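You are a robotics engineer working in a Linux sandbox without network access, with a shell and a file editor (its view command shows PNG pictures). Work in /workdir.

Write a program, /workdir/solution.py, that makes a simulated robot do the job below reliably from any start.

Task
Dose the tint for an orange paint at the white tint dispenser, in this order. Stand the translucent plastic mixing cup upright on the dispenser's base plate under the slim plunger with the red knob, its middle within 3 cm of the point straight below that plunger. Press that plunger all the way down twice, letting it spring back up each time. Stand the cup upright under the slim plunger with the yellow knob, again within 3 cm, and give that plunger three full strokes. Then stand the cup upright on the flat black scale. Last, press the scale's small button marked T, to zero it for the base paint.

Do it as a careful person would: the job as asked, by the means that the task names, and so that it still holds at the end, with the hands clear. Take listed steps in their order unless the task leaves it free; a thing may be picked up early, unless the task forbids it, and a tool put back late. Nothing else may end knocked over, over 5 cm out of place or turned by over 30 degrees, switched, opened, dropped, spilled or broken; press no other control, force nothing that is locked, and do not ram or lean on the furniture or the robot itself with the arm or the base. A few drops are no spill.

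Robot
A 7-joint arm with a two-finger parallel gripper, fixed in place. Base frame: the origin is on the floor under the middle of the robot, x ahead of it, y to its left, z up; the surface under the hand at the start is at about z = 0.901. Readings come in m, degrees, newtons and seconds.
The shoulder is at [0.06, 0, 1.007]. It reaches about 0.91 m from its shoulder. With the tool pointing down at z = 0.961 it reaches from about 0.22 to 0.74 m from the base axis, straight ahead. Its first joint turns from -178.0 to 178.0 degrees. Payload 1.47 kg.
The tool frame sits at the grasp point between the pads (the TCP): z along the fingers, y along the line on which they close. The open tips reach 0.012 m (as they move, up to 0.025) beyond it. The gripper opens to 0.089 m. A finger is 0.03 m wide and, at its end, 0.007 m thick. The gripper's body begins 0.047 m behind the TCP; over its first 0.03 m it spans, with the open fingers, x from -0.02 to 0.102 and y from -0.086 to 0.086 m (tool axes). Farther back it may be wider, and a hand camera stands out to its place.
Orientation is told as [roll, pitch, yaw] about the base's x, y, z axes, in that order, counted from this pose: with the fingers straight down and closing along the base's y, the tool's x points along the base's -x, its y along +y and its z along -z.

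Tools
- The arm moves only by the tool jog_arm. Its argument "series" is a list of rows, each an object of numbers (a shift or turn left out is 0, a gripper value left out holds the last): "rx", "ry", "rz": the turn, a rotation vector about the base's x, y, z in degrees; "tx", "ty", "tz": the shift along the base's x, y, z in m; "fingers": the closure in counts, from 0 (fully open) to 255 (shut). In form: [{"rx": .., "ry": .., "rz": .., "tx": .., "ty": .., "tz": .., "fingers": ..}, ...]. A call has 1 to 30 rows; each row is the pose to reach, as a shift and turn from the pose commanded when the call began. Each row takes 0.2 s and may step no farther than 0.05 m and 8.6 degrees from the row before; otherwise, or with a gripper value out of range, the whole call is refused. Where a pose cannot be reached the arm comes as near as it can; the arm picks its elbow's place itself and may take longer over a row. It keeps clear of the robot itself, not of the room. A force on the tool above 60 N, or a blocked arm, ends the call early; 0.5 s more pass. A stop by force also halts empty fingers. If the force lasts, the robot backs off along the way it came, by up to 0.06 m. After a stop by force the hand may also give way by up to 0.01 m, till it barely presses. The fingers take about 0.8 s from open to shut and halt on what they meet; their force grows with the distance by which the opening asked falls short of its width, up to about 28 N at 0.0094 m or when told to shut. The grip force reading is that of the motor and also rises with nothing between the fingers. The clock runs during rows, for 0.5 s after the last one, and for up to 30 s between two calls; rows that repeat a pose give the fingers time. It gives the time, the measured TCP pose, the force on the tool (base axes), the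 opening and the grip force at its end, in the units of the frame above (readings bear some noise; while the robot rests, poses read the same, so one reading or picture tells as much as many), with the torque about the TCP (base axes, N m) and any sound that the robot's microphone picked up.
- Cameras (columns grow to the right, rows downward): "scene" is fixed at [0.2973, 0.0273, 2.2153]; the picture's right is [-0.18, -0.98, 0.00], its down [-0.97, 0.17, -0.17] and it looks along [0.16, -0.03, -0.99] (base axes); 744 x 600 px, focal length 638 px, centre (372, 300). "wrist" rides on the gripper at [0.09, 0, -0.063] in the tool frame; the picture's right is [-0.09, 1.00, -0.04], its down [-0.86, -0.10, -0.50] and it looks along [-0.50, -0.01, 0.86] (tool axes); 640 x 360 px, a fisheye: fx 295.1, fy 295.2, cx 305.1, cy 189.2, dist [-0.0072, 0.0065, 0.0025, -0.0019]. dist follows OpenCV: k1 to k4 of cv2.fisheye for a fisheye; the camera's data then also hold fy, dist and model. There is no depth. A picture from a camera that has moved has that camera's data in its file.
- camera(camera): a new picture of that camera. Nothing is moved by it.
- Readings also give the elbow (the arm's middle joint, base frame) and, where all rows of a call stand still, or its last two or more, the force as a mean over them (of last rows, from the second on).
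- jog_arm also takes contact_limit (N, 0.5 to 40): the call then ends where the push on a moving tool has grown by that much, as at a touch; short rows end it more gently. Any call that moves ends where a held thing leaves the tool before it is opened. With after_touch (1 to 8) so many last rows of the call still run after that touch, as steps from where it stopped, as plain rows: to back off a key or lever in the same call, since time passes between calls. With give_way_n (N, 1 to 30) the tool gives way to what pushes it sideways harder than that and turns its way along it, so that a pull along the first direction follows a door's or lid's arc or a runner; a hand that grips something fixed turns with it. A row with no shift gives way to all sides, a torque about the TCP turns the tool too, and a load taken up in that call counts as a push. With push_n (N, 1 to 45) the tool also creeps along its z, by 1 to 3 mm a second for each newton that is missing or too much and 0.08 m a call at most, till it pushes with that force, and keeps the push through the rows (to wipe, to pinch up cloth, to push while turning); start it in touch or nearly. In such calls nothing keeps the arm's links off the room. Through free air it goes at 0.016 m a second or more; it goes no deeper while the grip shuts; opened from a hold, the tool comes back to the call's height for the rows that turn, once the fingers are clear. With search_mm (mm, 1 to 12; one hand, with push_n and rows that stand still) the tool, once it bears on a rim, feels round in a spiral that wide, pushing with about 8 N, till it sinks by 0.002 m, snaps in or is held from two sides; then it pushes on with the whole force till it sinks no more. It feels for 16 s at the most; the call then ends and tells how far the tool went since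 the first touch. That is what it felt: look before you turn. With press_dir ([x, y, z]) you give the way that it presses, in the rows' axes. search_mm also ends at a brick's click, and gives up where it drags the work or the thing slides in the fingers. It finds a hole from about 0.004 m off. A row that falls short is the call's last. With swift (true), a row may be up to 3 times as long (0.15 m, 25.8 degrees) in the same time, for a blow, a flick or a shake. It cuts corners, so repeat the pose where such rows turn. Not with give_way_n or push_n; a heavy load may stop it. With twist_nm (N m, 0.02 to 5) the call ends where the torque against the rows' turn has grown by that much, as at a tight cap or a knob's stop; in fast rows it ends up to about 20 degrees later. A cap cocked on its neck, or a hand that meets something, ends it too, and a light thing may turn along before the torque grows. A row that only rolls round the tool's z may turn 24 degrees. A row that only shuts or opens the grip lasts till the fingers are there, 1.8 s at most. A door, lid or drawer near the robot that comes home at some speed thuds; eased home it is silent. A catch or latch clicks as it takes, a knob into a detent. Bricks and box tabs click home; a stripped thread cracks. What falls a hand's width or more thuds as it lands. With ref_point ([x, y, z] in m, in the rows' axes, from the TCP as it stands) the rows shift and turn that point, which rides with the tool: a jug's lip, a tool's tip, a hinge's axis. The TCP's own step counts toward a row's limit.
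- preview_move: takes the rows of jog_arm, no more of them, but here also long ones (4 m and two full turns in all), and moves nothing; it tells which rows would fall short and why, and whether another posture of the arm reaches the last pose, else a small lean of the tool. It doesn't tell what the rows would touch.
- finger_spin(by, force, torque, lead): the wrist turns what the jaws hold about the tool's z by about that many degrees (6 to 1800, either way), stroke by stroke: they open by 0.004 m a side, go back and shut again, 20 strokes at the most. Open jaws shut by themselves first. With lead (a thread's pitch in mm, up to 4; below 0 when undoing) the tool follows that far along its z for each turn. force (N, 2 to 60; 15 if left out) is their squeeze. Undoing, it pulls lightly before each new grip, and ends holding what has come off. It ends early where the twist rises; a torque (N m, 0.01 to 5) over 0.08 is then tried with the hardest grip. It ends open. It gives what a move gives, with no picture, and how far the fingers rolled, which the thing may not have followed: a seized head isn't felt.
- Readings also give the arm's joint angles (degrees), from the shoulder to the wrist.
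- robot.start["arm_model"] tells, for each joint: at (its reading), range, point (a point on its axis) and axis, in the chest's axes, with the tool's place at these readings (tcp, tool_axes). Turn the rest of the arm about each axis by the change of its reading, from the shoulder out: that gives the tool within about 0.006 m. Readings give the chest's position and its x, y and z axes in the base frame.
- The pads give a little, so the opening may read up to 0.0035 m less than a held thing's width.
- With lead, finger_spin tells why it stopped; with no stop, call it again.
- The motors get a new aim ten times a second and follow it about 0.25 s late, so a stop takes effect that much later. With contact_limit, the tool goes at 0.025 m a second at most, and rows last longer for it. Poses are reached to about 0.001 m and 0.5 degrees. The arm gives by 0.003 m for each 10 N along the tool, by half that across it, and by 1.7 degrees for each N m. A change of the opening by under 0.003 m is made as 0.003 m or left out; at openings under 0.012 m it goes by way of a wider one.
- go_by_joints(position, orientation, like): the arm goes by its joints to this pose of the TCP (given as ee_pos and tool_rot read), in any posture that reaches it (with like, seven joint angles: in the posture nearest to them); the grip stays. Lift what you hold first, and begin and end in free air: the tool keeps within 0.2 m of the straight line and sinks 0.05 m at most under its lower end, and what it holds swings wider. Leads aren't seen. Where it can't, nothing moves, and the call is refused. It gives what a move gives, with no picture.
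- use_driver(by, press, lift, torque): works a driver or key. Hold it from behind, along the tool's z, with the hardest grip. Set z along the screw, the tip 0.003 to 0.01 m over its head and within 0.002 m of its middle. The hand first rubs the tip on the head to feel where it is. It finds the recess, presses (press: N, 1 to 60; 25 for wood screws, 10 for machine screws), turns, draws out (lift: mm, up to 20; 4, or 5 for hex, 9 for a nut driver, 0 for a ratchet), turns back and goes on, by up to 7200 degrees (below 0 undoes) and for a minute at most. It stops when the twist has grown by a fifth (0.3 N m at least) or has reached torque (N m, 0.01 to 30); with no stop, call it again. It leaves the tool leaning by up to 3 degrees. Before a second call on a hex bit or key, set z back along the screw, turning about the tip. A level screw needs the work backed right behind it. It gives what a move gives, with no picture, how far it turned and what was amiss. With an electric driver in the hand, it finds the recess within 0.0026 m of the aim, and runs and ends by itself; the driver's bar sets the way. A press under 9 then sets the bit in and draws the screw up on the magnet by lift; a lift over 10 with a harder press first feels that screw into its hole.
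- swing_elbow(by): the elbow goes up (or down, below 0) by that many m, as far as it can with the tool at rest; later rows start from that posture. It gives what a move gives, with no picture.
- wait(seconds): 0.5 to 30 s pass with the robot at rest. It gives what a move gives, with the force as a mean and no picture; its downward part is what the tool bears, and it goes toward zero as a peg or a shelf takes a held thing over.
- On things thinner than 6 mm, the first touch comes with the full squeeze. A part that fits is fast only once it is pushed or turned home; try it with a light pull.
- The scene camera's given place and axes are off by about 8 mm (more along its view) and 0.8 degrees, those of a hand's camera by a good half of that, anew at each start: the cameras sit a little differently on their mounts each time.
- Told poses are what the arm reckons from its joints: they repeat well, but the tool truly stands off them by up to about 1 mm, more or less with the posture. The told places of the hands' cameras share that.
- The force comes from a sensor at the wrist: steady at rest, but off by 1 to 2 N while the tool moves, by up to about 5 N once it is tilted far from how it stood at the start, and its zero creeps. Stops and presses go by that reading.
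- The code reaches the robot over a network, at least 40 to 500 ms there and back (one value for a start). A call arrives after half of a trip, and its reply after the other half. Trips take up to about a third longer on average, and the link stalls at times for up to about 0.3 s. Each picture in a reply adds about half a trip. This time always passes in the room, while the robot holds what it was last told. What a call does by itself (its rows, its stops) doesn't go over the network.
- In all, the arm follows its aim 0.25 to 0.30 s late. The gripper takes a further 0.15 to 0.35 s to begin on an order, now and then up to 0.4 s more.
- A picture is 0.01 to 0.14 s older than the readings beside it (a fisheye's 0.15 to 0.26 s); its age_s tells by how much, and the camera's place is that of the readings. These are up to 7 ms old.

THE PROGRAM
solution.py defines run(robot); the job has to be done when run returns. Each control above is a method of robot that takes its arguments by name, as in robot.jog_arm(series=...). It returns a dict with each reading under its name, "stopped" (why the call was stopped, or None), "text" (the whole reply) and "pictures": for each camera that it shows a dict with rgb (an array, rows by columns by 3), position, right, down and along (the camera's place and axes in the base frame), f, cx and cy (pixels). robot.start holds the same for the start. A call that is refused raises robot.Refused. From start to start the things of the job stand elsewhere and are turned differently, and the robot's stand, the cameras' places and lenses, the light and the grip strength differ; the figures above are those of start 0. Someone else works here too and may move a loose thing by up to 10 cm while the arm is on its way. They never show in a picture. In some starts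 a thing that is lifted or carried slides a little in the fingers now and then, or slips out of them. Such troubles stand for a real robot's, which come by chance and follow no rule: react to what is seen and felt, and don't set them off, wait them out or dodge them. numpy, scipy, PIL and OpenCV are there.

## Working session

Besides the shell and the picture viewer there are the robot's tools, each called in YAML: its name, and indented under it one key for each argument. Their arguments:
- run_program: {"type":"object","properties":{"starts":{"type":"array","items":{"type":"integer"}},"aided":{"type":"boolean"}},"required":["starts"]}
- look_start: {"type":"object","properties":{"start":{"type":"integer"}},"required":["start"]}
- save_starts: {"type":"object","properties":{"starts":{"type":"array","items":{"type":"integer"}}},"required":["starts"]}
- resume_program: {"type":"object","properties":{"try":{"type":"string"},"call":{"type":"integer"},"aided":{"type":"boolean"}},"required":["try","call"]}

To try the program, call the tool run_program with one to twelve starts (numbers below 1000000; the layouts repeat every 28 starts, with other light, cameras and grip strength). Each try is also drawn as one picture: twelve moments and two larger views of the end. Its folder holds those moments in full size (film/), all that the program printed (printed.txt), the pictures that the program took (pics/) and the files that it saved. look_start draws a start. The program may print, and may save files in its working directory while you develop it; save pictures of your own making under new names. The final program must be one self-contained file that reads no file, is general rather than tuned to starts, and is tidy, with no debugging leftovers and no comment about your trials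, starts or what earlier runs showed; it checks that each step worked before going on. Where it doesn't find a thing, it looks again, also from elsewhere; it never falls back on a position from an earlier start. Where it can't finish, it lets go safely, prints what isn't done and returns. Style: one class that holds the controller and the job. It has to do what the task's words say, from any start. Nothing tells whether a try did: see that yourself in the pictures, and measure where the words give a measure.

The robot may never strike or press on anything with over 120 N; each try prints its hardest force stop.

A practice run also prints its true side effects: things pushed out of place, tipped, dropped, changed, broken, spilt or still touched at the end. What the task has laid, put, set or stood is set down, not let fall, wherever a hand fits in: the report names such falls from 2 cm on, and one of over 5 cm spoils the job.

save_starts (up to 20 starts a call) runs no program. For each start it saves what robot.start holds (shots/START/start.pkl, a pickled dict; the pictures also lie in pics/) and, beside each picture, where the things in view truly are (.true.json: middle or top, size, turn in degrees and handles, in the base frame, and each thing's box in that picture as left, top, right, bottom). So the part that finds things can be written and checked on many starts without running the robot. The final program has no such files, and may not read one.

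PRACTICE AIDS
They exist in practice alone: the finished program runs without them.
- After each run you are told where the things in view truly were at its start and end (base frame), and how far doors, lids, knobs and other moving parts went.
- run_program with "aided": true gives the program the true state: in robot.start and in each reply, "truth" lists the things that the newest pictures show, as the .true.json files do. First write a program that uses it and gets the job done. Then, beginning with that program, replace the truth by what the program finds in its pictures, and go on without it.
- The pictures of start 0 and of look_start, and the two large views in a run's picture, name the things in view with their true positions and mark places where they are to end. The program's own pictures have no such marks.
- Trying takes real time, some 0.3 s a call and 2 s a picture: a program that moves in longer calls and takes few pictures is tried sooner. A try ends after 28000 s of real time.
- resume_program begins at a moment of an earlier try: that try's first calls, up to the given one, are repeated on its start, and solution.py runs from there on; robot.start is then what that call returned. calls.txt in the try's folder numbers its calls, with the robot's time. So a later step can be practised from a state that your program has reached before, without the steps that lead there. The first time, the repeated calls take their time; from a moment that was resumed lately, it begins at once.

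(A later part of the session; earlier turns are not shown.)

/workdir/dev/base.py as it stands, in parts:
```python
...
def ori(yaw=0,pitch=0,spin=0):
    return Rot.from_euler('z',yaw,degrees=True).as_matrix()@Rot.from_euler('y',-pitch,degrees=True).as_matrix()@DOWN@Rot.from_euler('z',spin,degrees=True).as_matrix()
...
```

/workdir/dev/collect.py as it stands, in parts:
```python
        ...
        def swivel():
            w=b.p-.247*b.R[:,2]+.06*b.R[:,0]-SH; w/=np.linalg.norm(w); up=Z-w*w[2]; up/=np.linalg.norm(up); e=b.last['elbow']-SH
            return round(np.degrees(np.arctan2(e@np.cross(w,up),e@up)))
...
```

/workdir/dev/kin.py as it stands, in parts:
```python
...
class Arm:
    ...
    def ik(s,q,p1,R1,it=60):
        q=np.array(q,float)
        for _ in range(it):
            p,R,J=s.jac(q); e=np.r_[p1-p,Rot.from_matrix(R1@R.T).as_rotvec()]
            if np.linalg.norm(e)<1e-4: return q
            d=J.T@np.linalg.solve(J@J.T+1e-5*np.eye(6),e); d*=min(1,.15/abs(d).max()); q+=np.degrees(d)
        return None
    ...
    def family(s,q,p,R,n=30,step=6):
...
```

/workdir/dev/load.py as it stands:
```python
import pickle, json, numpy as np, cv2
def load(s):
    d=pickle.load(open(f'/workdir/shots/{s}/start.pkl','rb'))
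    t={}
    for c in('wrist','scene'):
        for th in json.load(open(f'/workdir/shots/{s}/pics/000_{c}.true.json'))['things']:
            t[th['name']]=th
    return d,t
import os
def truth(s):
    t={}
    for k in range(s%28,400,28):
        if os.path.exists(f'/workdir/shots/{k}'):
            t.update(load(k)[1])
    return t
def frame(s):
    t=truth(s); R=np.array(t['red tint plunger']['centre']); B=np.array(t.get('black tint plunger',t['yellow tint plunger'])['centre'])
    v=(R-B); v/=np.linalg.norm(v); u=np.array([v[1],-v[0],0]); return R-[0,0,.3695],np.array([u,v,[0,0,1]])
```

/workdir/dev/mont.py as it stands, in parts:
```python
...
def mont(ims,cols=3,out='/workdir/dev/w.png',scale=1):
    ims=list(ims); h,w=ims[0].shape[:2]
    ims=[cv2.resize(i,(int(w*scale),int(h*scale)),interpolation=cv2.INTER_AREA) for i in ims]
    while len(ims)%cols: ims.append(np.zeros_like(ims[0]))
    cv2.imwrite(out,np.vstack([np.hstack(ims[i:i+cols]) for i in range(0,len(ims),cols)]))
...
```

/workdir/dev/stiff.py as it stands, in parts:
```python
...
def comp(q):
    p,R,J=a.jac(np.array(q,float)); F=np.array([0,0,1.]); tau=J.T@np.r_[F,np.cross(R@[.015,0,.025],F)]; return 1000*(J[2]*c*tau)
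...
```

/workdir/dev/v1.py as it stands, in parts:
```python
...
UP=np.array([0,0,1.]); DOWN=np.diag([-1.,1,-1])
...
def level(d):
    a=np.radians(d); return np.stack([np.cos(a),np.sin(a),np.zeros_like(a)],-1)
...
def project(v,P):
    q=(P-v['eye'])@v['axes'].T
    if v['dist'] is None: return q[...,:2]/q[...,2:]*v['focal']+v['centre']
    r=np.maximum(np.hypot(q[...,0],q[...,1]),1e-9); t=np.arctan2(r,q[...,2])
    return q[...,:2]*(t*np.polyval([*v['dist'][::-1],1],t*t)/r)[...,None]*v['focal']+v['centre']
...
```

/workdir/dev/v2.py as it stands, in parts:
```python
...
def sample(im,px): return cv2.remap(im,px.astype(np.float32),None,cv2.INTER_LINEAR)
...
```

View /workdir/dev/w.png

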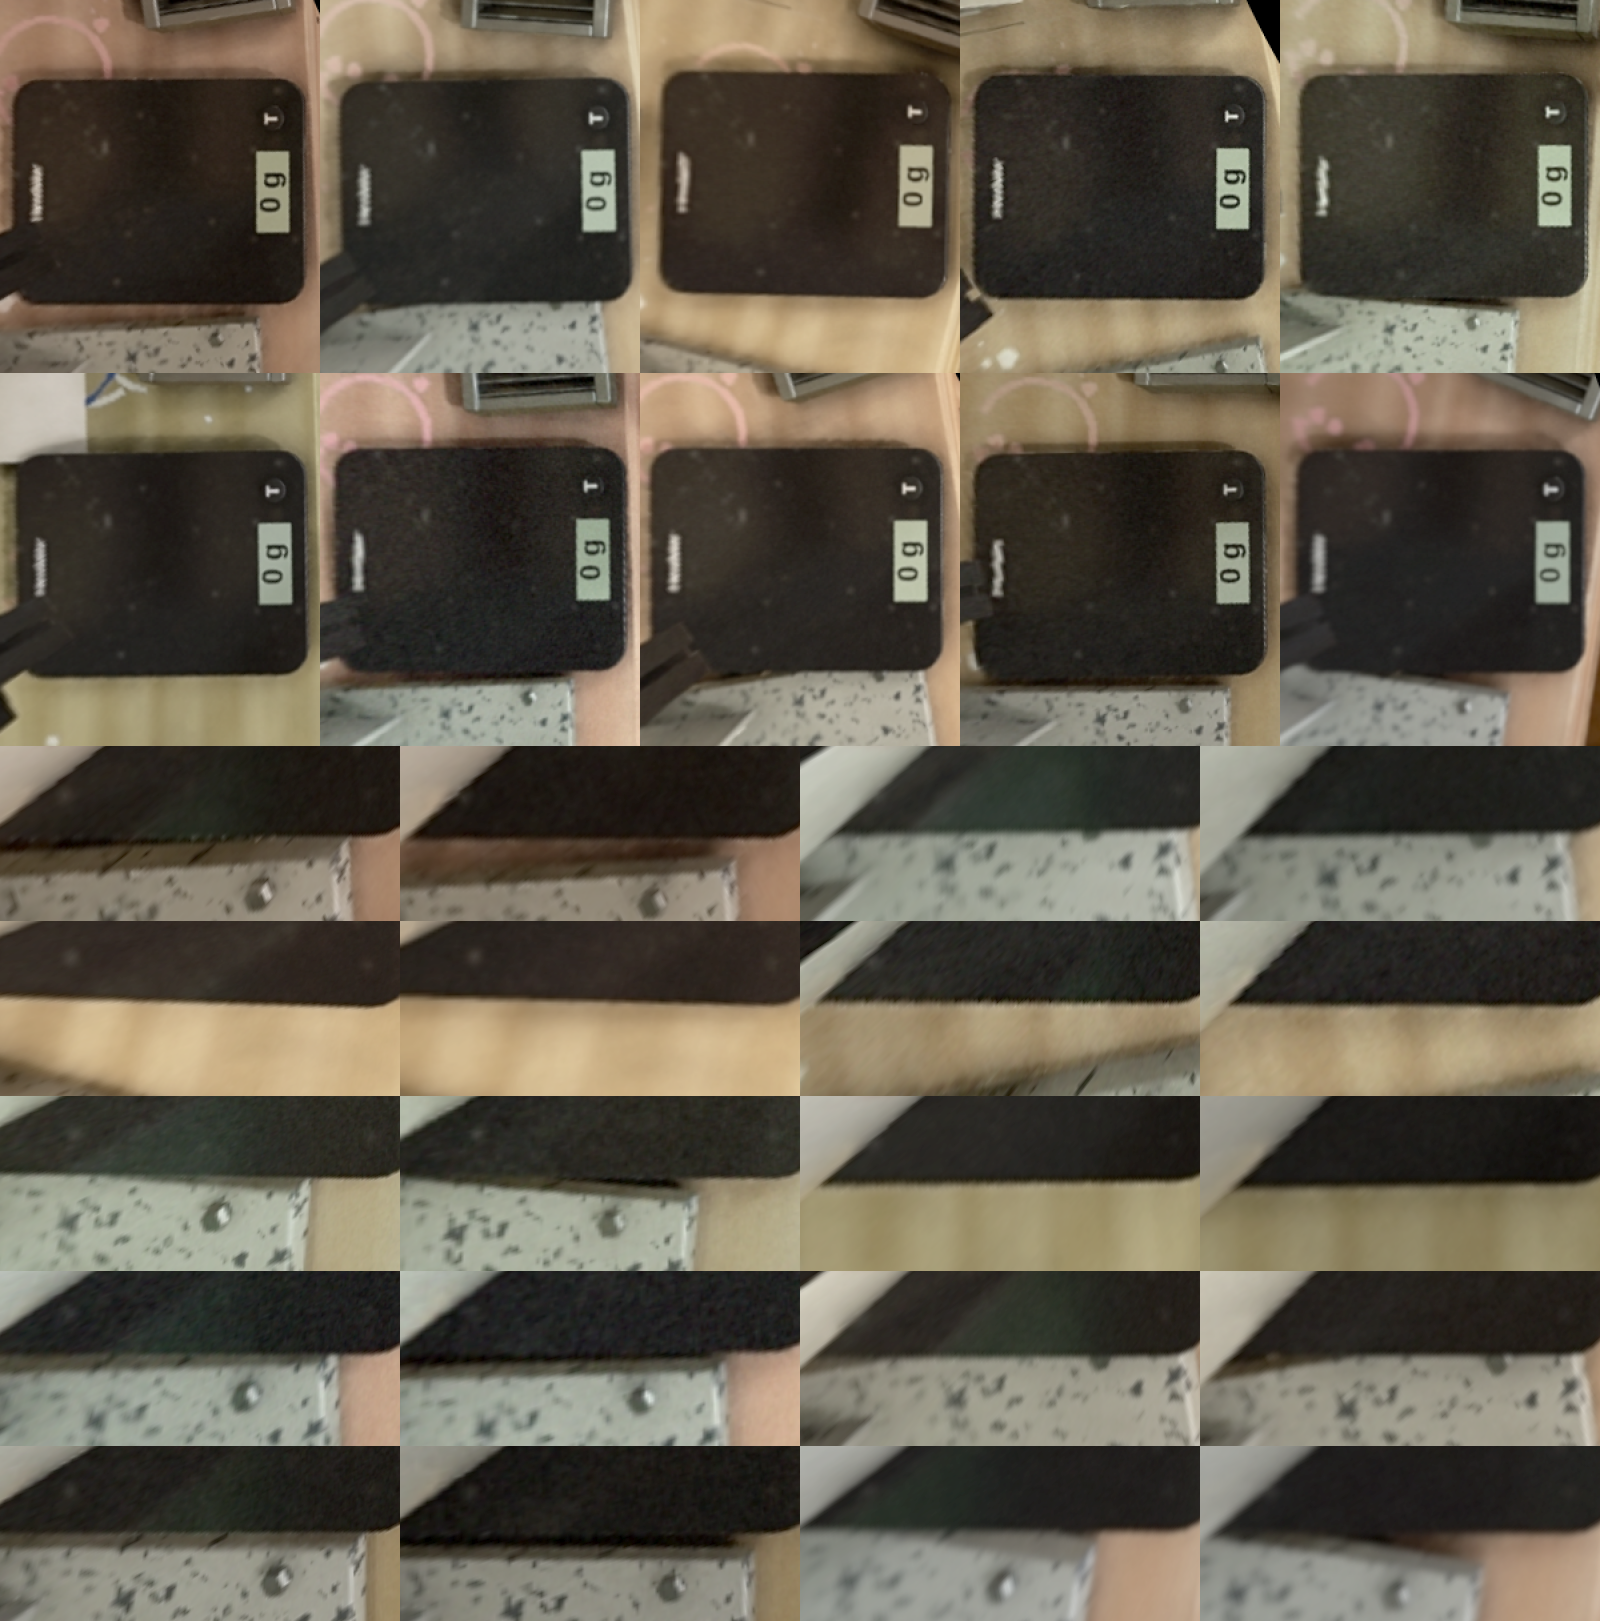

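```bash
cd /workdir && for s in 186 122; do grep -v '^$' runs/013_start$s/printed.txt | sed -E 's/CUP.*gap [0-9.]+//' | awk '!/^held|^strip|^knob|^start|^gap|^down/' | cut -c1-170; echo; done
```

```text
near 23.9  q [56, -41, -3, 133, -15, 72, -139] el [-0.02, -0.13, 1.26] yaw -34 err 0.001
near 26.7  q [46, -24, 12, 118, -15, 82, -97] el [0.0, -0.04, 1.3] yaw -74 err 0.001
pre 29.4  q [50, -59, 11, 162, -39, 51, -101] el [-0.09, -0.17, 1.2] yaw -56 err 0.001
KEY stopped in row 6 the force on the tool changed by as much as was asked; the commanded pose now lies on the row's line, as far along as the tool got
out 47.3  q [34, -15, 17, 132, -54, 36, -91] el [0.03, -0.0, 1.3] yaw -53 err 0.001
out 49.5  q [39, -25, 18, 133, -44, 45, -98] el [-0.01, -0.04, 1.29] yaw -53 err 0.001
press roomy True
cupcheck 51.8  q [51, -21, -3, 102, -13, 78, -150] el [0.03, -0.05, 1.3] yaw -31 err 0.002
hover 54.0  q [50, -17, 0, 94, -23, 59, -149] el [0.04, -0.03, 1.3] yaw -26 err 0.001
above 63.1  q [-49, -29, 71, 83, 25, 56, -175] el [0.01, 0.13, 1.27] yaw -26 err 0.001
swivel [1, -31, -39, -44] -44
press [(np.float64(-6.8), 16.1, 0.0057), (np.float64(-8.1), 19.0, 0.007), (np.float64(-9.4), 22.2, 0.0082), (np.float64(-10.9), 25.5, 0.0096), (np.float64(-12.3), 28.9, 0
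pressed 74.3  q [-27, -21, 62, 97, 5, 40, -163] el [0.01, 0.08, 1.29] yaw -26 err 0.036
press [(np.float64(-17.5), 40.7, 0.0158), (np.float64(-17.8), 44.7, 0.016)]
pre 87.3  q [3, -38, 47, 135, -11, 35, -122] el [-0.09, 0.03, 1.26] yaw -52 err 0.001
pre 89.0  q [-12, -29, 56, 134, -20, 24, -116] el [-0.04, 0.07, 1.28] yaw -52 err 0.001
KEY stopped in row 5 the force on the tool changed by as much as was asked; the commanded pose now lies on the row's line, as far along as the tool got
out 104.8  q [-22, -21, 53, 133, -24, 17, -122] el [0.01, 0.07, 1.29] yaw -55 err 0.001
out 106.8  q [-4, -32, 39, 136, -14, 26, -129] el [-0.06, 0.04, 1.28] yaw -55 err 0.001
press roomy True
cupcheck 108.9  q [5, -17, 19, 98, -2, 75, -162] el [0.02, 0.01, 1.3] yaw -43 err 0.000
hover 111.0  q [6, -13, 25, 90, -12, 55, -157] el [0.04, 0.02, 1.3] yaw -38 err 0.001
above 118.5  q [-28, 31, 103, 73, -70, 78, -131] el [0.21, -0.02, 1.26] yaw -38 err 0.000
swivel [6, 35, 47] 47
press [(np.float64(-7.6), 16.6, 0.0065), (np.float64(-9.3), 19.7, 0.0079), (np.float64(-11.4), 24.1, 0.0099), (np.float64(-12.8), 27.4, 0.0113), (np.float64(-14.4), 30.6,
pressed 127.7  q [-38, 33, 109, 85, -74, 71, -124] el [0.2, -0.05, 1.26] yaw -39 err 0.028
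press [(np.float64(-17.5), 37.4, 0.0157), (np.float64(-17.9), 43.5, 0.016)]
press [(np.float64(-17.5), 37.3, 0.0157), (np.float64(-17.9), 43.6, 0.016)]
scale 147.4  q [-40, 41, 146, 120, -30, 90, -129] el [0.2, -0.08, 1.26] yaw 10 err 0.000
scale 150.2  q [-44, 26, 149, 112, -23, 90, -96] el [0.14, -0.04, 1.29] yaw -26 err 0.001
pre 154.5  q [-70, 40, 132, 130, -80, 70, -89] el [0.15, -0.14, 1.25] yaw -56 err 0.001
pre 156.2  q [-64, 35, 116, 127, -86, 59, -87] el [0.17, -0.11, 1.26] yaw -56 err 0.001
  shifted heading 10
KEY stopped in row 5 the force on the tool changed by as much as was asked; the commanded pose now lies on the row's line, as far along as the tool got
out 175.3  q [-53, 60, 152, 155, -74, 64, -96] el [0.22, -0.17, 1.2] yaw -6 err 0.001
tare 179.1  q [-45, 58, 153, 134, -36, 92, -119] el [0.24, -0.14, 1.2] yaw 4 err 0.001
tare 181.7  q [-49, 39, 150, 126, -28, 89, -90] el [0.18, -0.1, 1.26] yaw -31 err 0.000
tare 185.4  q [-46, 49, 138, 141, -42, 75, -114] el [0.22, -0.12, 1.23] yaw -4 err 0.001
KEY heard click
KEY stopped in row 8 the force on the tool changed by as much as was asked; the commanded pose now lies on the row's line, as far along as the tool got
tare [(np.float64(-1.7), 1.8, [0.0009]), (np.float64(-2.8), 2.6, [0.002]), (np.float64(-2.9), 4.7, [0.002]), (np.float64(-3.0), 8.5, [0.002]), (np.float64(-3.1), 11.0, [0
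tared 195.9  q [-46, 49, 139, 140, -41, 76, -115] el [0.22, -0.12, 1.23] yaw -4 err 0.006
resync
tared 198.0  q [-44, 46, 145, 125, -35, 89, -118] el [0.21, -0.1, 1.24] yaw -4 err 0.001

  shifted heading 6
near 17.2  q [89, -50, -37, 126, -46, 89, -112] el [0.09, -0.2, 1.23] yaw -8 err 0.000
near 19.4  q [89, -24, -42, 111, -36, 91, -80] el [0.09, -0.09, 1.29] yaw -48 err 0.000
pre 21.3  q [82, -31, -24, 137, -59, 93, -57] el [0.07, -0.11, 1.28] yaw -54 err 0.001
KEY stopped in row 5 the force on the tool changed by as much as was asked; the commanded pose now lies on the row's line, as far along as the tool got
out 36.1  q [82, -2, -49, 114, -56, 66, -73] el [0.1, 0.02, 1.3] yaw -52 err 0.001
out 37.6  q [85, -5, -42, 110, -55, 78, -73] el [0.1, 0.01, 1.3] yaw -52 err 0.001
press roomy True
cupcheck 39.9  q [92, -29, -44, 95, -41, 92, -124] el [0.1, -0.11, 1.28] yaw -11 err 0.002
hover 41.7  q [94, -25, -47, 88, -57, 76, -130] el [0.1, -0.09, 1.29] yaw -6 err 0.001
above 46.0  q [128, -34, -70, 76, -74, 81, -130] el [0.19, -0.08, 1.26] yaw -6 err 0.001
swivel [18, 38, 51] 50
press [(np.float64(-12.8), 8.8, 0.0119), (np.float64(-15.4), 10.7, 0.0146), (np.float64(-17.1), 15.1, 0.016), (np.float64(-17.3), 20.9, 0.016)]
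pressed 50.3  q [123, -36, -66, 86, -77, 78, -125] el [0.19, -0.11, 1.25] yaw -7 err 0.013
press [(np.float64(-17.0), 15.1, 0.016), (np.float64(-17.2), 20.6, 0.016)]
pre 60.4  q [113, -10, -66, 109, -60, 83, -70] el [0.12, -0.01, 1.3] yaw -52 err 0.001
pre 61.6  q [111, -3, -77, 114, -58, 68, -72] el [0.11, 0.01, 1.3] yaw -52 err 0.001
KEY stopped in row 5 the force on the tool changed by as much as was asked; the commanded pose now lies on the row's line, as far along as the tool got
out 75.3  q [86, -20, -58, 123, -72, 71, -72] el [0.1, -0.08, 1.29] yaw -55 err 0.001
out 76.9  q [86, -24, -47, 120, -68, 84, -72] el [0.09, -0.09, 1.29] yaw -55 err 0.002
press roomy True
cupcheck 79.0  q [90, -42, -42, 98, -53, 102, -119] el [0.09, -0.17, 1.25] yaw -22 err 0.001
hover 80.7  q [93, -36, -45, 90, -69, 86, -126] el [0.1, -0.14, 1.27] yaw -17 err 0.001
above 82.9  q [107, -29, -67, 81, -67, 77, -130] el [0.14, -0.11, 1.27] yaw -17 err 0.001
swivel [43] 43
press [(np.float64(-11.9), 10.8, 0.0108), (np.float64(-14.3), 13.0, 0.013), (np.float64(-17.0), 15.2, 0.0157), (np.float64(-17.3), 20.1, 0.016)]
pressed 87.2  q [101, -32, -63, 90, -70, 72, -125] el [0.13, -0.12, 1.27] yaw -18 err 0.013
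press [(np.float64(-16.8), 15.1, 0.0155), (np.float64(-17.4), 19.9, 0.016)]
press [(np.float64(-16.5), 14.8, 0.0152), (np.float64(-17.2), 20.1, 0.016), (np.float64(-17.4), 26.2, 0.016)]
scale 104.1  q [129, -6, -72, 95, -11, 79, -150] el [0.11, 0.02, 1.3] yaw 29 err 0.001
scale 106.3  q [116, 20, -73, 81, 12, 87, -127] el [0.05, 0.13, 1.28] yaw -7 err 0.001
pre 109.8  q [135, 34, -123, 125, -18, 49, -104] el [-0.01, 0.13, 1.27] yaw -55 err 0.001
pre 111.1  q [122, 29, -115, 127, -25, 39, -99] el [0.04, 0.13, 1.27] yaw -55 err 0.001
KEY stopped in row 5 the force on the tool changed by as much as was asked; the commanded pose now lies on the row's line, as far along as the tool got
out 127.8  q [171, 30, -124, 134, -17, 25, -118] el [-0.05, 0.06, 1.28] yaw 1 err 0.002
tare 131.1  q [173, 29, -132, 116, 19, 69, -172] el [-0.05, 0.05, 1.28] yaw 30 err 0.001
tare 133.0  q [149, 21, -105, 102, 13, 78, -131] el [0.01, 0.09, 1.28] yaw -6 err 0.001
tare 136.1  q [155, 14, -107, 118, 9, 56, -157] el [0.03, 0.07, 1.3] yaw 22 err 0.002
KEY heard click
KEY stopped in row 7 the force on the tool changed by as much as was asked; the commanded pose now lies on the row's line, as far along as the tool got
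tare [(np.float64(-0.9), 1.4, [0.0003]), (np.float64(-1.9), 2.9, [0.0012]), (np.float64(-2.4), 3.7, [0.0018]), (np.float64(-2.8), 6.9, [0.002]), (np.float64(-2.8), 9.3, [
tared 144.8  q [155, 14, -108, 116, 9, 57, -157] el [0.03, 0.07, 1.3] yaw 22 err 0.006
resync
tared 146.3  q [157, 15, -113, 102, 10, 72, -158] el [0.03, 0.07, 1.3] yaw 22 err 0.001
```

```bash
cd /workdir/dev && cat > t12.py <<'E'
from load import *; from v1 import *; from base import ori
SH=np.array([.06,0,1.007]); POLE=np.array([-.09,.163])
def roomy(p,R):
    w=p-.247*R[:,2]; d=w-SH; a=d@R[:,2]; reach=np.hypot(a,np.sqrt(d@d-a*a)-.076)
    t=np.clip((POLE-SH[:2])@d[:2]/(d[:2]@d[:2]),0,1)
    return .2<reach<.62 and np.linalg.norm(SH[:2]+t*d[:2]-POLE)>.10 and np.linalg.norm(w[:2]-POLE)>.14
rng=np.random.default_rng(0)
for s in range(28):
    o,A=frame(s); t=truth(s); c=np.array(t['mixing cup']['centre']); n=0; bad={50:0,42:0,30:0}
    for k in range(80):
        q=c+level(rng.uniform(0,360))*rng.uniform(.04,.1)
        if (A@(q-o))[0]<-.29: continue
        n+=1; b=np.degrees(np.arctan2(q[1],q[0]-.06))
        for pitch in bad:
            ok=False
            for h in b-np.arange(12,81,4):
                R=ori(h,pitch); p=q+.046*UP-.044*level(h+90)
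                if roomy(p,R) and roomy(p-.08*R[:,2],R): ok=True;break
            bad[pitch]+=not ok
    print(s,(A@(c-o)).round(3),t['mixing cup']['tilt'],'r %.2f'%np.hypot(c[0]-.06,c[1]),n,list(bad.values()),load(s)[0]['ee_pos'])
E
python3 t12.py
```

```text
0 [-0.177 -0.145  0.055] 0 r 0.39 80 [0, 0, 0] [0.3264, 0.02, 1.2294]
1 [-0.209 -0.102  0.055] 0 r 0.37 74 [0, 0, 0] [0.4231, 0.0912, 1.229]
2 [-0.197 -0.174  0.055] 0 r 0.36 80 [0, 0, 0] [0.3269, -0.0077, 1.2293]
3 [-0.19  -0.082  0.054] 0 r 0.46 80 [0, 0, 0] [0.327, -0.0125, 1.2297]
4 [-0.177 -0.073  0.055] 0 r 0.43 80 [0, 0, 0] [0.4201, 0.0997, 1.2293]
5 [-0.186 -0.019  0.055] 0 r 0.41 80 [0, 0, 0] [0.3207, 0.058, 1.2295]
6 [-0.172 -0.171  0.055] 0 r 0.49 80 [0, 0, 0] [0.3226, 0.0471, 1.2299]
7 [-0.216 -0.189  0.055] 0 r 0.39 74 [20, 7, 0] [0.3241, 0.0427, 1.2301]
8 [-0.059  0.129  0.054] 0 r 0.54 80 [0, 0, 0] [0.3256, 0.0311, 1.2293]
9 [-0.217 -0.077  0.055] 0 r 0.41 74 [0, 0, 0] [0.3211, 0.0553, 1.2293]
10 [-0.18  -0.023  0.055] 0 r 0.43 80 [0, 0, 0] [0.4225, 0.0922, 1.2295]
11 [-0.187 -0.157  0.055] 0 r 0.38 80 [0, 0, 0] [0.4201, 0.1012, 1.2301]
12 [-0.176 -0.072  0.054] 0 r 0.43 80 [0, 0, 0] [0.4256, 0.0797, 1.2291]
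13 [-0.173 -0.126  0.055] 0 r 0.40 80 [0, 0, 0] [0.3261, 0.0251, 1.2294]
14 [-0.183 -0.131  0.055] 0 r 0.34 80 [0, 0, 0] [0.3238, 0.0394, 1.2301]
15 [-0.198  0.007  0.054] 0 r 0.38 77 [25, 15, 0] [0.3268, -0.0138, 1.2292]
16 [-0.173 -0.217  0.055] 0 r 0.46 80 [0, 0, 0] [0.3267, 0.0077, 1.2297]
17 [-0.192 -0.168  0.055] 0 r 0.40 79 [0, 0, 0] [0.3259, 0.0268, 1.2297]
18 [-0.197 -0.003  0.055] 0 r 0.40 79 [0, 0, 0] [0.3222, 0.0502, 1.2297]
19 [-0.187 -0.112  0.055] 0 r 0.40 80 [0, 0, 0] [0.4265, 0.074, 1.2295]
20 [-0.203 -0.058  0.055] 0 r 0.39 78 [8, 0, 0] [0.327, -0.0105, 1.2293]
21 [-0.199 -0.099  0.054] 0 r 0.41 80 [0, 0, 0] [0.3273, 0.0027, 1.2296]
22 [-0.189 -0.068  0.055] 0 r 0.38 80 [0, 0, 0] [0.3266, -0.0039, 1.2291]
23 [-0.186 -0.164  0.055] 0 r 0.42 80 [0, 0, 0] [0.4229, 0.0917, 1.2292]
24 [-0.174 -0.096  0.055] 0 r 0.38 80 [0, 0, 0] [0.3268, 0.0102, 1.2296]
25 [-0.19  -0.062  0.055] 0 r 0.42 80 [0, 0, 0] [0.327, 0.0055, 1.2294]
26 [-0.186 -0.049  0.055] 0 r 0.41 80 [0, 0, 0] [0.3269, -0.0095, 1.2295]
27 [-0.182 -0.081  0.055] 0 r 0.39 80 [0, 0, 0] [0.4216, 0.0947, 1.2298]
```

```bash
cd /workdir/dev && cat stiff.py st2.py; cd ..; grep -h -A3 '^above' runs/013_start{104,59,162,125}/printed.txt | sed -E 's/CUP.*gap [0-9.]+//; s/np.float64//g' | cut -c1-260
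```

```text
from kin import *; from load import *
from scipy.optimize import nnls
np.set_printoptions(suppress=True,precision=3,linewidth=150)
a=Arm(load(7)[0])
D=[x for x in pickle.load(open('../runs/011_start7/stiff.pkl','rb')) if x[1][2]>5]
E=lambda e:Rot.from_euler('xyz',e,degrees=True)
D+=[([96.0,-19.5,-62.9,87.9,-53.0,69.9,-127.4],np.array((0.8,-2.3,28.9)),np.array((-0.0007,-0.0002,0.0179)),(E((1.0,-46.6,-19.0))*E((0.1,-45.0,-18.5)).inv()).as_rotvec()),
 ([86.3, -40.3, -47.8, 145.8, -40.1, 61.9, -122.7],np.array([-1.7,-.9,11.4]),np.array([0,0,.0073]),(E((-.1,-9.6,6.0))*E((0,-10,5.8)).inv()).as_rotvec())]
A=[];y=[]
for q,F,dp,dr in D:
    p,R,J=a.jac(np.array(q)); w=np.r_[F,np.cross(R@[.015,0,.025],F)]; tau=J.T@w; W=np.array([1,1,1,.3,.3,.3])
    A.append(W[:,None]*J*tau); y.append(W*np.r_[dp,dr])
c,_=nnls(np.vstack(A),np.hstack(y)); print('deg/Nm',np.degrees(c))
for Ai,yi in zip(A,y): print((1000*Ai@c).round(1),(1000*yi).round(1))
def comp(q):
    p,R,J=a.jac(np.array(q,float)); F=np.array([0,0,1.]); tau=J.T@np.r_[F,np.cross(R@[.015,0,.025],F)]; return 1000*(J[2]*c*tau)
for q in([66,-10,-21,99,-36,43,-136],[34,8,48,82,-39,47,-137],[80,-23,-74,87,-62,62,-127]): print(comp(q),comp(q).sum())
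exec(open('stiff.py').read().replace('print','(lambda *a:0)').replace('np.set_(lambda *a:0)options','np.set_printoptions'))
for r,pitch,off in[(.666,50,20),(.666,42,20),(.666,55,40),(.6,40,20),(.6,50,20),(.55,40,20)]:
    R=ori(-off,pitch); p=np.array([.06+r,0,1.265])-R@[.015,0,.025]
    q=a.ik(np.array([100,-30,-60,80,-60,70,-130.]),p,R,200); print(r,pitch,off)
    F=[q for q in a.family(q,p,R,n=25,step=6)]
    for sw in(0,30,45,60,75,90):
        q=min(F,key=lambda q:abs(a.swivel(q)-sw)); print('  ',round(a.swivel(q)),q.round(),a.fk(q)[2][3],comp(q).sum().round(2))
above 58.7  q [-32, -28, 72, 84, 22, 54, -174] el [-0.02, 0.11, 1.27] yaw -12 err 0.001
swivel [1, -32, -39, -45] -42
press [((-12.1), 7.3, 0.0117), ((-14.5), 9.5, 0.0141), ((-16.6), 12.6, 0.016), ((-16.8), 16.9, 0.016)]
pressed 63.3  q [-17, -21, 66, 94, 6, 44, -164] el [-0.01, 0.07, 1.29] yaw -13 err 0.013
--
above 102.7  q [-42, -28, 70, 85, 22, 54, -174] el [0.0, 0.12, 1.27] yaw -24 err 0.000
swivel [0, -33, -39, -44] -41
press [((-12.6), 6.4, 0.0122), ((-15.3), 8.0, 0.0149), ((-16.7), 11.2, 0.016), ((-16.8), 15.9, 0.016)]
pressed 107.3  q [-26, -21, 64, 95, 6, 44, -164] el [0.01, 0.08, 1.29] yaw -24 err 0.013
--
above 62.2  q [28, 26, -84, 70, 18, 56, -169] el [0.2, 0.02, 1.27] yaw -12 err 0.001
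swivel [-17, -42] -37
press [((-10.6), 8.4, 0.0098), ((-12.6), 10.3, 0.0118), ((-15.6), 12.6, 0.0146), ((-16.9), 15.9, 0.016), ((-17.1), 20.2, 0.016)]
pressed 68.6  q [38, 20, -84, 82, 6, 46, -163] el [0.17, 0.02, 1.28] yaw -12 err 0.017
--
above 112.1  q [80, -28, -90, 68, -66, 74, -134] el [0.09, -0.14, 1.27] yaw -22 err 0.001
swivel [28, 44] 43
press [((-9.5), 12.0, 0.0087), ((-11.6), 14.6, 0.0108), ((-13.8), 17.0, 0.013), ((-15.8), 19.8, 0.0149), ((-17.0), 23.8, 0.016), ((-17.1), 29.3, 0.016)]
pressed 119.4  q [70, -29, -83, 80, -68, 67, -128] el [0.06, -0.14, 1.27] yaw -23 err 0.021
--
above 48.5  q [78, -44, -55, 88, -84, 90, -124] el [0.06, -0.19, 1.24] yaw -10 err 0.001
swivel [61] 61
press [((-8.7), 16.1, 0.0068), ((-10.1), 18.9, 0.0081), ((-12.4), 23.0, 0.0102), ((-14.0), 26.5, 0.0118), ((-15.8), 30.3, 0.0135), ((-17.3), 33.5, 0.015), ((-18.5), 38.1, 0.016), ((-18.6), 44.1, 0.016)]
pressed 56.3  q [72, -49, -53, 98, -88, 86, -118] el [0.04, -0.2, 1.22] yaw -11 err 0.027
--
above 91.7  q [60, -41, -55, 90, -80, 86, -124] el [0.01, -0.17, 1.25] yaw -22 err 0.001
swivel [56] 56
press [((-8.8), 15.5, 0.0067), ((-10.7), 18.8, 0.0085), ((-12.6), 22.6, 0.0104), ((-14.2), 26.0, 0.012), ((-16.1), 29.6, 0.0137), ((-17.5), 32.8, 0.0153), ((-18.4), 37.4, 0.016), ((-18.6), 43.9, 0.016)]
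pressed 99.5  q [55, -46, -53, 100, -84, 82, -118] el [-0.01, -0.18, 1.23] yaw -24 err 0.027
--
above 62.7  q [133, -33, -53, 92, -68, 78, -126] el [0.18, -0.07, 1.27] yaw -21 err 0.001
swivel [3, 30, 43] 43
press [((-13.2), 8.7, 0.0124), ((-15.9), 10.5, 0.0152), ((-16.9), 14.5, 0.016), ((-17.0), 20.4, 0.016)]
pressed 68.2  q [130, -37, -52, 100, -72, 75, -121] el [0.19, -0.09, 1.26] yaw -22 err 0.013
--
above 109.4  q [127, -34, -58, 89, -71, 79, -126] el [0.18, -0.09, 1.26] yaw -34 err 0.001
swivel [34, 46] 46
press [((-12.5), 9.5, 0.0115), ((-14.5), 11.1, 0.0138), ((-16.9), 14.8, 0.016), ((-17.0), 20.7, 0.016)]
pressed 114.9  q [124, -38, -56, 97, -74, 76, -121] el [0.18, -0.1, 1.26] yaw -35 err 0.013
```

```bash
cd /workdir/dev && cat > st3.py <<'E'
exec(open('stiff.py').read().replace('print','(lambda *a:0)').replace('np.set_(lambda *a:0)options','np.set_printoptions'))
for r,pitch,off in[(.66,50,20),(.66,50,32),(.66,50,42),(.58,50,20),(.58,50,40),(.58,40,40)]:
    R=ori(-off,pitch); p=np.array([.06+r,0,1.265])-R@[.015,0,.025]
    q=a.ik(np.array([100,-30,-60,80,-60,70,-130.]),p,R,200); print(r,pitch,off)
    F=[q for q in a.family(q,p,R,n=60,step=6)]
    for sw in(-60,-45,0,45,60):
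        q=min(F,key=lambda q:abs(a.swivel(q)-sw)); print('  ',round(a.swivel(q)),q.round(),comp(q).sum().round(2))
print(sorted(round(float(np.hypot(*(frame(s)[0][:2]-[.06,0]))),2) for s in range(28)))
print(a.lim.tolist())
E
python3 st3.py
cat > t13.py <<'E'
from v2 import *; import pickle,sys; from mont import mont
C=pickle.load(open('cache.pkl','rb')); ims=[]
for r,(L,red,A) in list(C.items())[:4]:
    e=[e for e in L if e['tag']=='strip' and e['cam']=='wrist'][1]
    a,b=np.meshgrid(np.arange(.4,-.5,-.001),np.arange(.2,-.35,-.001))
    im=sample(e['v']['rgb'],project(e['v'],red+.012*UP+a[...,None]*A[1]+b[...,None]*A[0]))[:,:,::-1].copy()
    for u in np.arange(-.3,.2,.05):
        for v in np.arange(-.45,.4,.05): cv2.circle(im,(round(400-v*1000),round(200-u*1000)),2,(0,0,255) if abs(u)<.01 or abs(v)<.01 else (0,255,0),-1)
    ims.append(im)
mont(ims,2,scale=.9)
E
python3 t13.py
```

```text
0.66 50 20
   -62 [ 246.  -43. -282.   75.   46.   59. -182.] 0.85
   -46 [ 248.  -32. -272.   76.   30.   53. -175.] 0.84
   0 [ 184.   -7. -178.   77.  -26.   52. -146.] 1.09
   43 [ 126.  -30.  -90.   73.  -68.   70. -131.] 0.73
   61 [ 128.  -40.  -78.   73.  -82.   80. -128.] 0.71
0.66 50 32
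   -61 [ 243.  -42. -276.   69.   31.   61. -164.] 0.84
   -45 [ 243.  -32. -265.   70.   15.   58. -156.] 0.83
   0 [ 191.  -12. -181.   69.  -35.   62. -132.] 1.02
   44 [ 140.  -30.  -97.   66.  -75.   82. -121.] 0.71
   61 [ 140.  -40.  -83.   65.  -90.   91. -120.] 0.65
0.66 50 42
   -58 [ 237.  -41. -267.   59.   19.   68. -148.] 0.82
   -46 [ 235.  -35. -257.   60.    6.   66. -143.] 0.82
   1 [ 192.  -19. -178.   58.  -42.   74. -123.] 0.95
   46 [ 155.  -33. -105.   55.  -82.   92. -116.] 0.68
   62 [ 153.  -41.  -89.   55.  -97.  100. -115.] 0.61
0.58 50 20
   -59 [ -90.  -42.   61.   94.   42.   56. -185.] 0.82
   -44 [ -81.  -32.   62.   95.   26.   50. -176.] 0.81
   0 [   5.   -9.    1.   95.  -26.   50. -144.] 1.0
   45 [  97.  -32.  -61.   91.  -68.   73. -125.] 0.66
   58 [ 106.  -40.  -59.   91.  -78.   82. -123.] 0.66
0.58 50 40
   -61 [ -95.  -42.   69.   85.   21.   61. -155.] 0.78
   -45 [ -88.  -31.   74.   86.    4.   59. -145.] 0.74
   0 [  15.   -1.   -1.   83.  -42.   69. -120.] 0.88
   43 [ 119.  -28.  -74.   80.  -77.   92. -109.] 0.55
   61 [ 127.  -40.  -66.   80.  -91.  104. -108.] 0.54
0.58 40 40
   -62 [ 251.  -39. -284.   69.   27.   78. -158.] 0.67
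   -44 [ 254.  -29. -274.   70.   10.   74. -150.] 0.65
   0 [ 193.   -6. -181.   69.  -31.   79. -129.] 0.82
   46 [ 133.  -28.  -86.   66.  -70.   98. -116.] 0.52
   59 [ 135.  -36.  -77.   66.  -81.  105. -115.] 0.49
[0.54, 0.55, 0.56, 0.57, 0.57, 0.57, 0.57, 0.57, 0.58, 0.58, 0.59, 0.6, 0.6, 0.6, 0.6, 0.6, 0.6, 0.6, 0.61, 0.61, 0.62, 0.62, 0.62, 0.62, 0.62, 0.62, 0.65, 0.67]
[[-175.0, 175.0], [-116.0, 118.0], [-175.0, 175.0], [-3.0, 181.0], [-175.0, 175.0], [-95.0, 178.0], [-175.0, 175.0]]
```

View /workdir/dev/w.png

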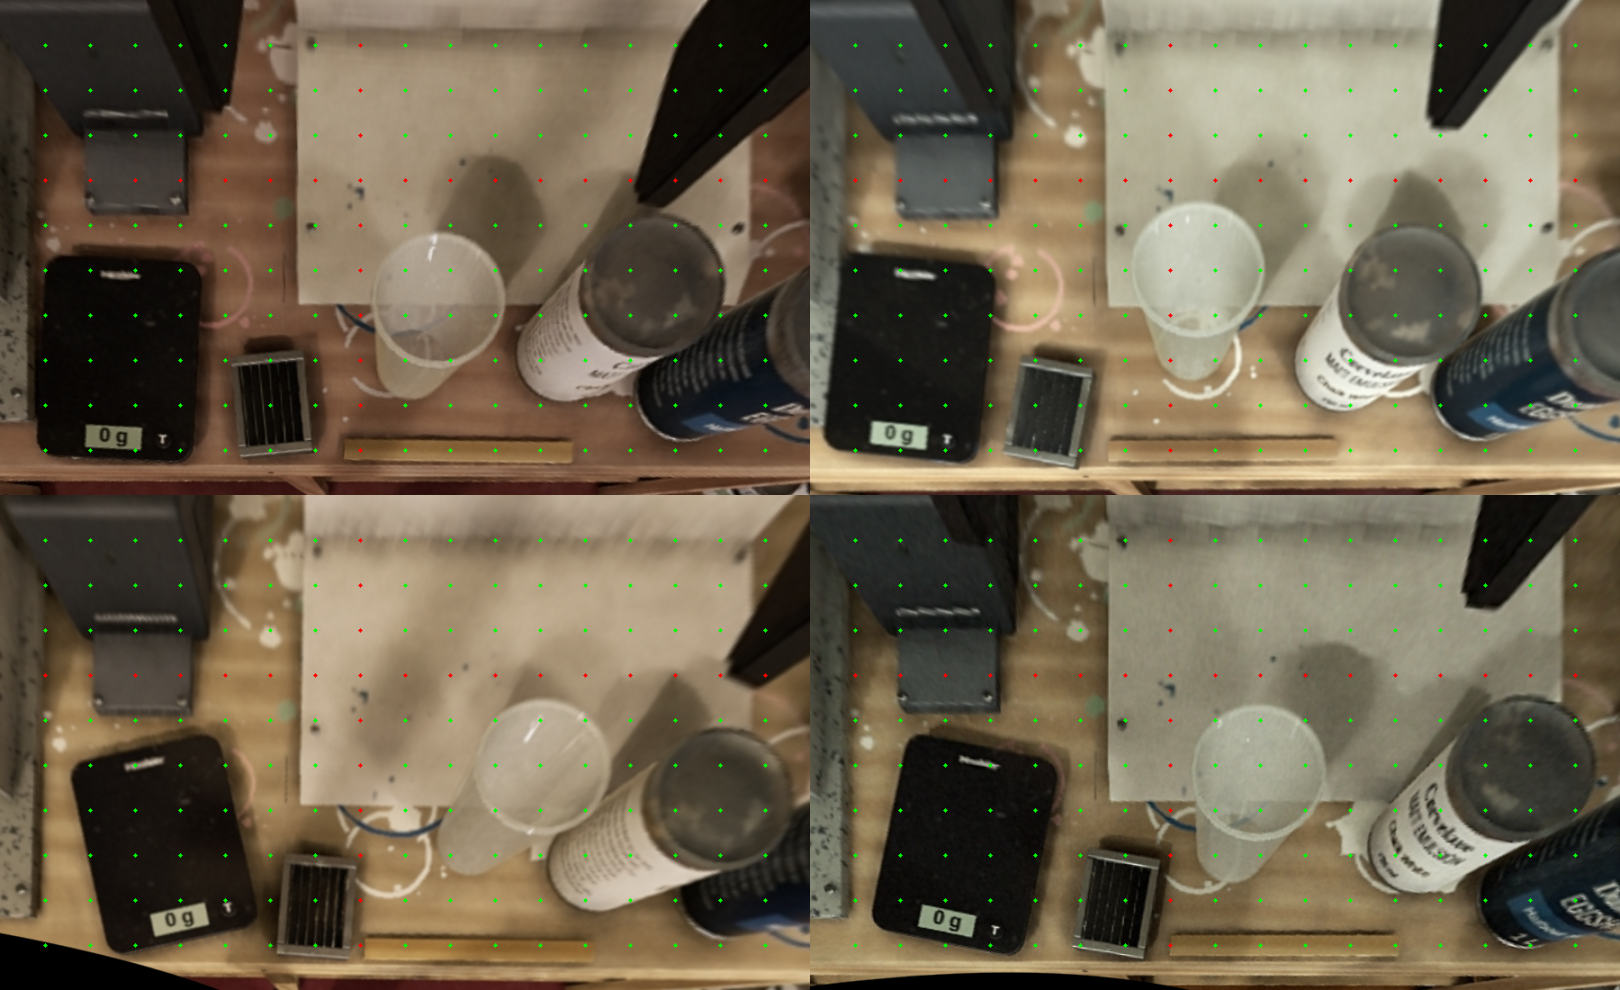

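```bash
cd /workdir/dev && cat > t13.py <<'E'
from v2 import *; import pickle,sys; from mont import mont
C=pickle.load(open('cache.pkl','rb')); ims=[]
for r,tag,k in (('013_start125','pre',0),('013_start36','pre',0),('013_start186','out',-1),('013_start186','held3',-1)):
    L,red,A=C[r]; e=[e for e in L if e['tag']==tag and e['cam']=='wrist'][k]
    im=cv2.resize(e['v']['rgb'],None,fx=1.5,fy=1.5,interpolation=cv2.INTER_CUBIC)
    for h,col in((0,(255,0,0)),(.012,(0,0,255))):
        for P in [(u,.07,h) for u in np.arange(-.13,.17,.02)]+[(-.13,v,h) for v in np.arange(-.43,.07,.02)]:
            cv2.circle(im,tuple((project(e['v'],red+np.array(P)@A)*1.5).round().astype(int)),2,col,-1)
    ims.append(im[::-1,::-1,::-1].copy())
mont(ims,2,scale=.9)
E
python3 t13.py
```

```text
(no output)
```

View /workdir/dev/w.png

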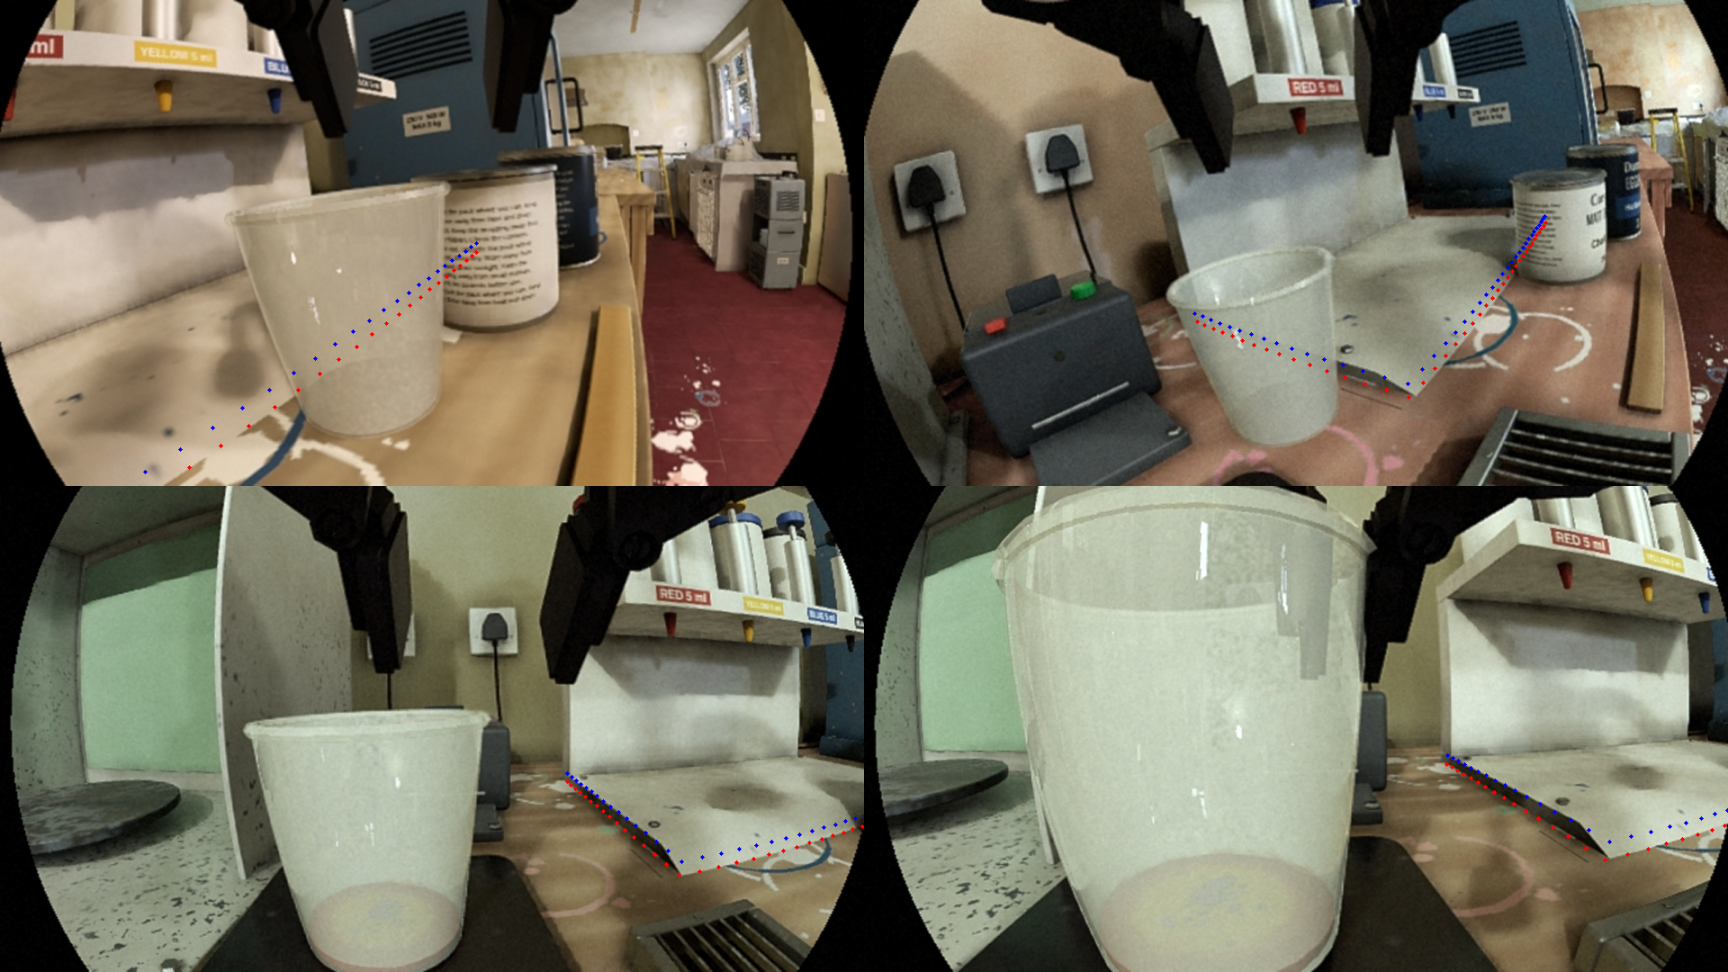

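```bash
cd /workdir; for d in runs/013_*; do echo $d; grep -v '^$' $d/printed.txt | tail -8 | grep -E '^KEY|^tare \[' | sed -E 's/np.float64//g' | cut -c1-170 | sed 's/the force on.*//'; done; tail -12 runs/013_start186/calls.txt | cut -c1-200
```

```text
runs/013_start104
KEY stopped in row 7 
KEY heard click
tare [((-1.1), 0.2, [-0.0]), ((-1.6), 3.0, [0.0003]), ((-2.1), 4.6, [0.0009]), ((-2.3), 5.2, [0.001]), ((-3.4), 7.6, [0.002]), ((-3.5), 8.7, [0.002])]
runs/013_start122
KEY heard click
KEY stopped in row 7 
tare [((-0.9), 1.4, [0.0003]), ((-1.9), 2.9, [0.0012]), ((-2.4), 3.7, [0.0018]), ((-2.8), 6.9, [0.002]), ((-2.8), 9.3, [0.002]), ((-2.9), 14.5, [0.002])]
runs/013_start125
KEY stopped in row 7 
KEY heard click
tare [((-1.0), 1.2, [-0.0]), ((-1.1), 2.8, [-0.0]), ((-1.3), 7.1, [0.0]), ((-1.7), 8.8, [0.0003]), ((-2.1), 11.5, [0.0006]), ((-2.4), 13.7, [0.0009])]
runs/013_start162
KEY stopped in row 7 
KEY heard click
tare [((-0.9), 0.7, [-0.0]), ((-1.0), 2.6, [-0.0]), ((-1.6), 5.9, [0.0004]), ((-2.1), 7.9, [0.0008]), ((-2.6), 10.0, [0.0012]), ((-3.0), 12.0, [0.0016])]
runs/013_start186
KEY heard click
KEY stopped in row 8 
tare [((-1.7), 1.8, [0.0009]), ((-2.8), 2.6, [0.002]), ((-2.9), 4.7, [0.002]), ((-3.0), 8.5, [0.002]), ((-3.1), 11.0, [0.002]), ((-3.1), 14.6, [0.002])]
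runs/013_start35
KEY heard click
KEY stopped in row 8 
KEY heard click
tare [((-1.2), 1.3, [0.0005]), ((-1.8), 2.5, [0.0012]), ((-2.8), 5.1, [0.002]), ((-2.9), 6.1, [0.002]), ((-3.0), 9.3, [0.002]), ((-3.1), 11.2, [0.002])]
runs/013_start36
KEY stopped in row 7 
KEY heard click
tare [((-1.1), 0.7, [-0.0]), ((-1.4), 3.4, [0.0004]), ((-2.3), 5.0, [0.0011]), ((-2.8), 6.4, [0.0015]), ((-3.6), 8.4, [0.002]), ((-3.7), 10.8, [0.002])]
runs/013_start59
KEY heard click
KEY stopped in row 8 
tare [((-2.9), 0.8, [0.002]), ((-3.0), 3.6, [0.002]), ((-3.1), 5.8, [0.002]), ((-3.2), 7.6, [0.002]), ((-3.3), 11.0, [0.002]), ((-3.0), 13.1, [0.002])]
runs/013_start61
KEY heard click
KEY stopped in row 9 
tare [((-3.3), 2.0, [0.0015]), ((-3.9), 3.9, [0.002]), ((-4.0), 6.9, [0.002]), ((-4.1), 9.0, [0.002]), ((-4.2), 12.2, [0.002])]
runs/013_start85
KEY heard click
KEY stopped in row 7 
tare [((-0.6), 1.3, [0.0002]), ((-2.1), 2.4, [0.0014]), ((-2.4), 3.4, [0.002]), ((-2.5), 6.3, [0.002]), ((-2.6), 8.4, [0.002]), ((-2.7), 11.7, [0.002])]
157 185.7 s camera
158 187.0 s jog_arm
159 189.3 s jog_arm
160 190.3 s jog_arm
161 191.3 s jog_arm
162 192.2 s jog_arm
163 193.2 s jog_arm
164 194.2 s jog_arm
165 195.9 s jog_arm
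166 196.1 s camera
167 198.0 s jog_arm
168 198.2 s camera
```

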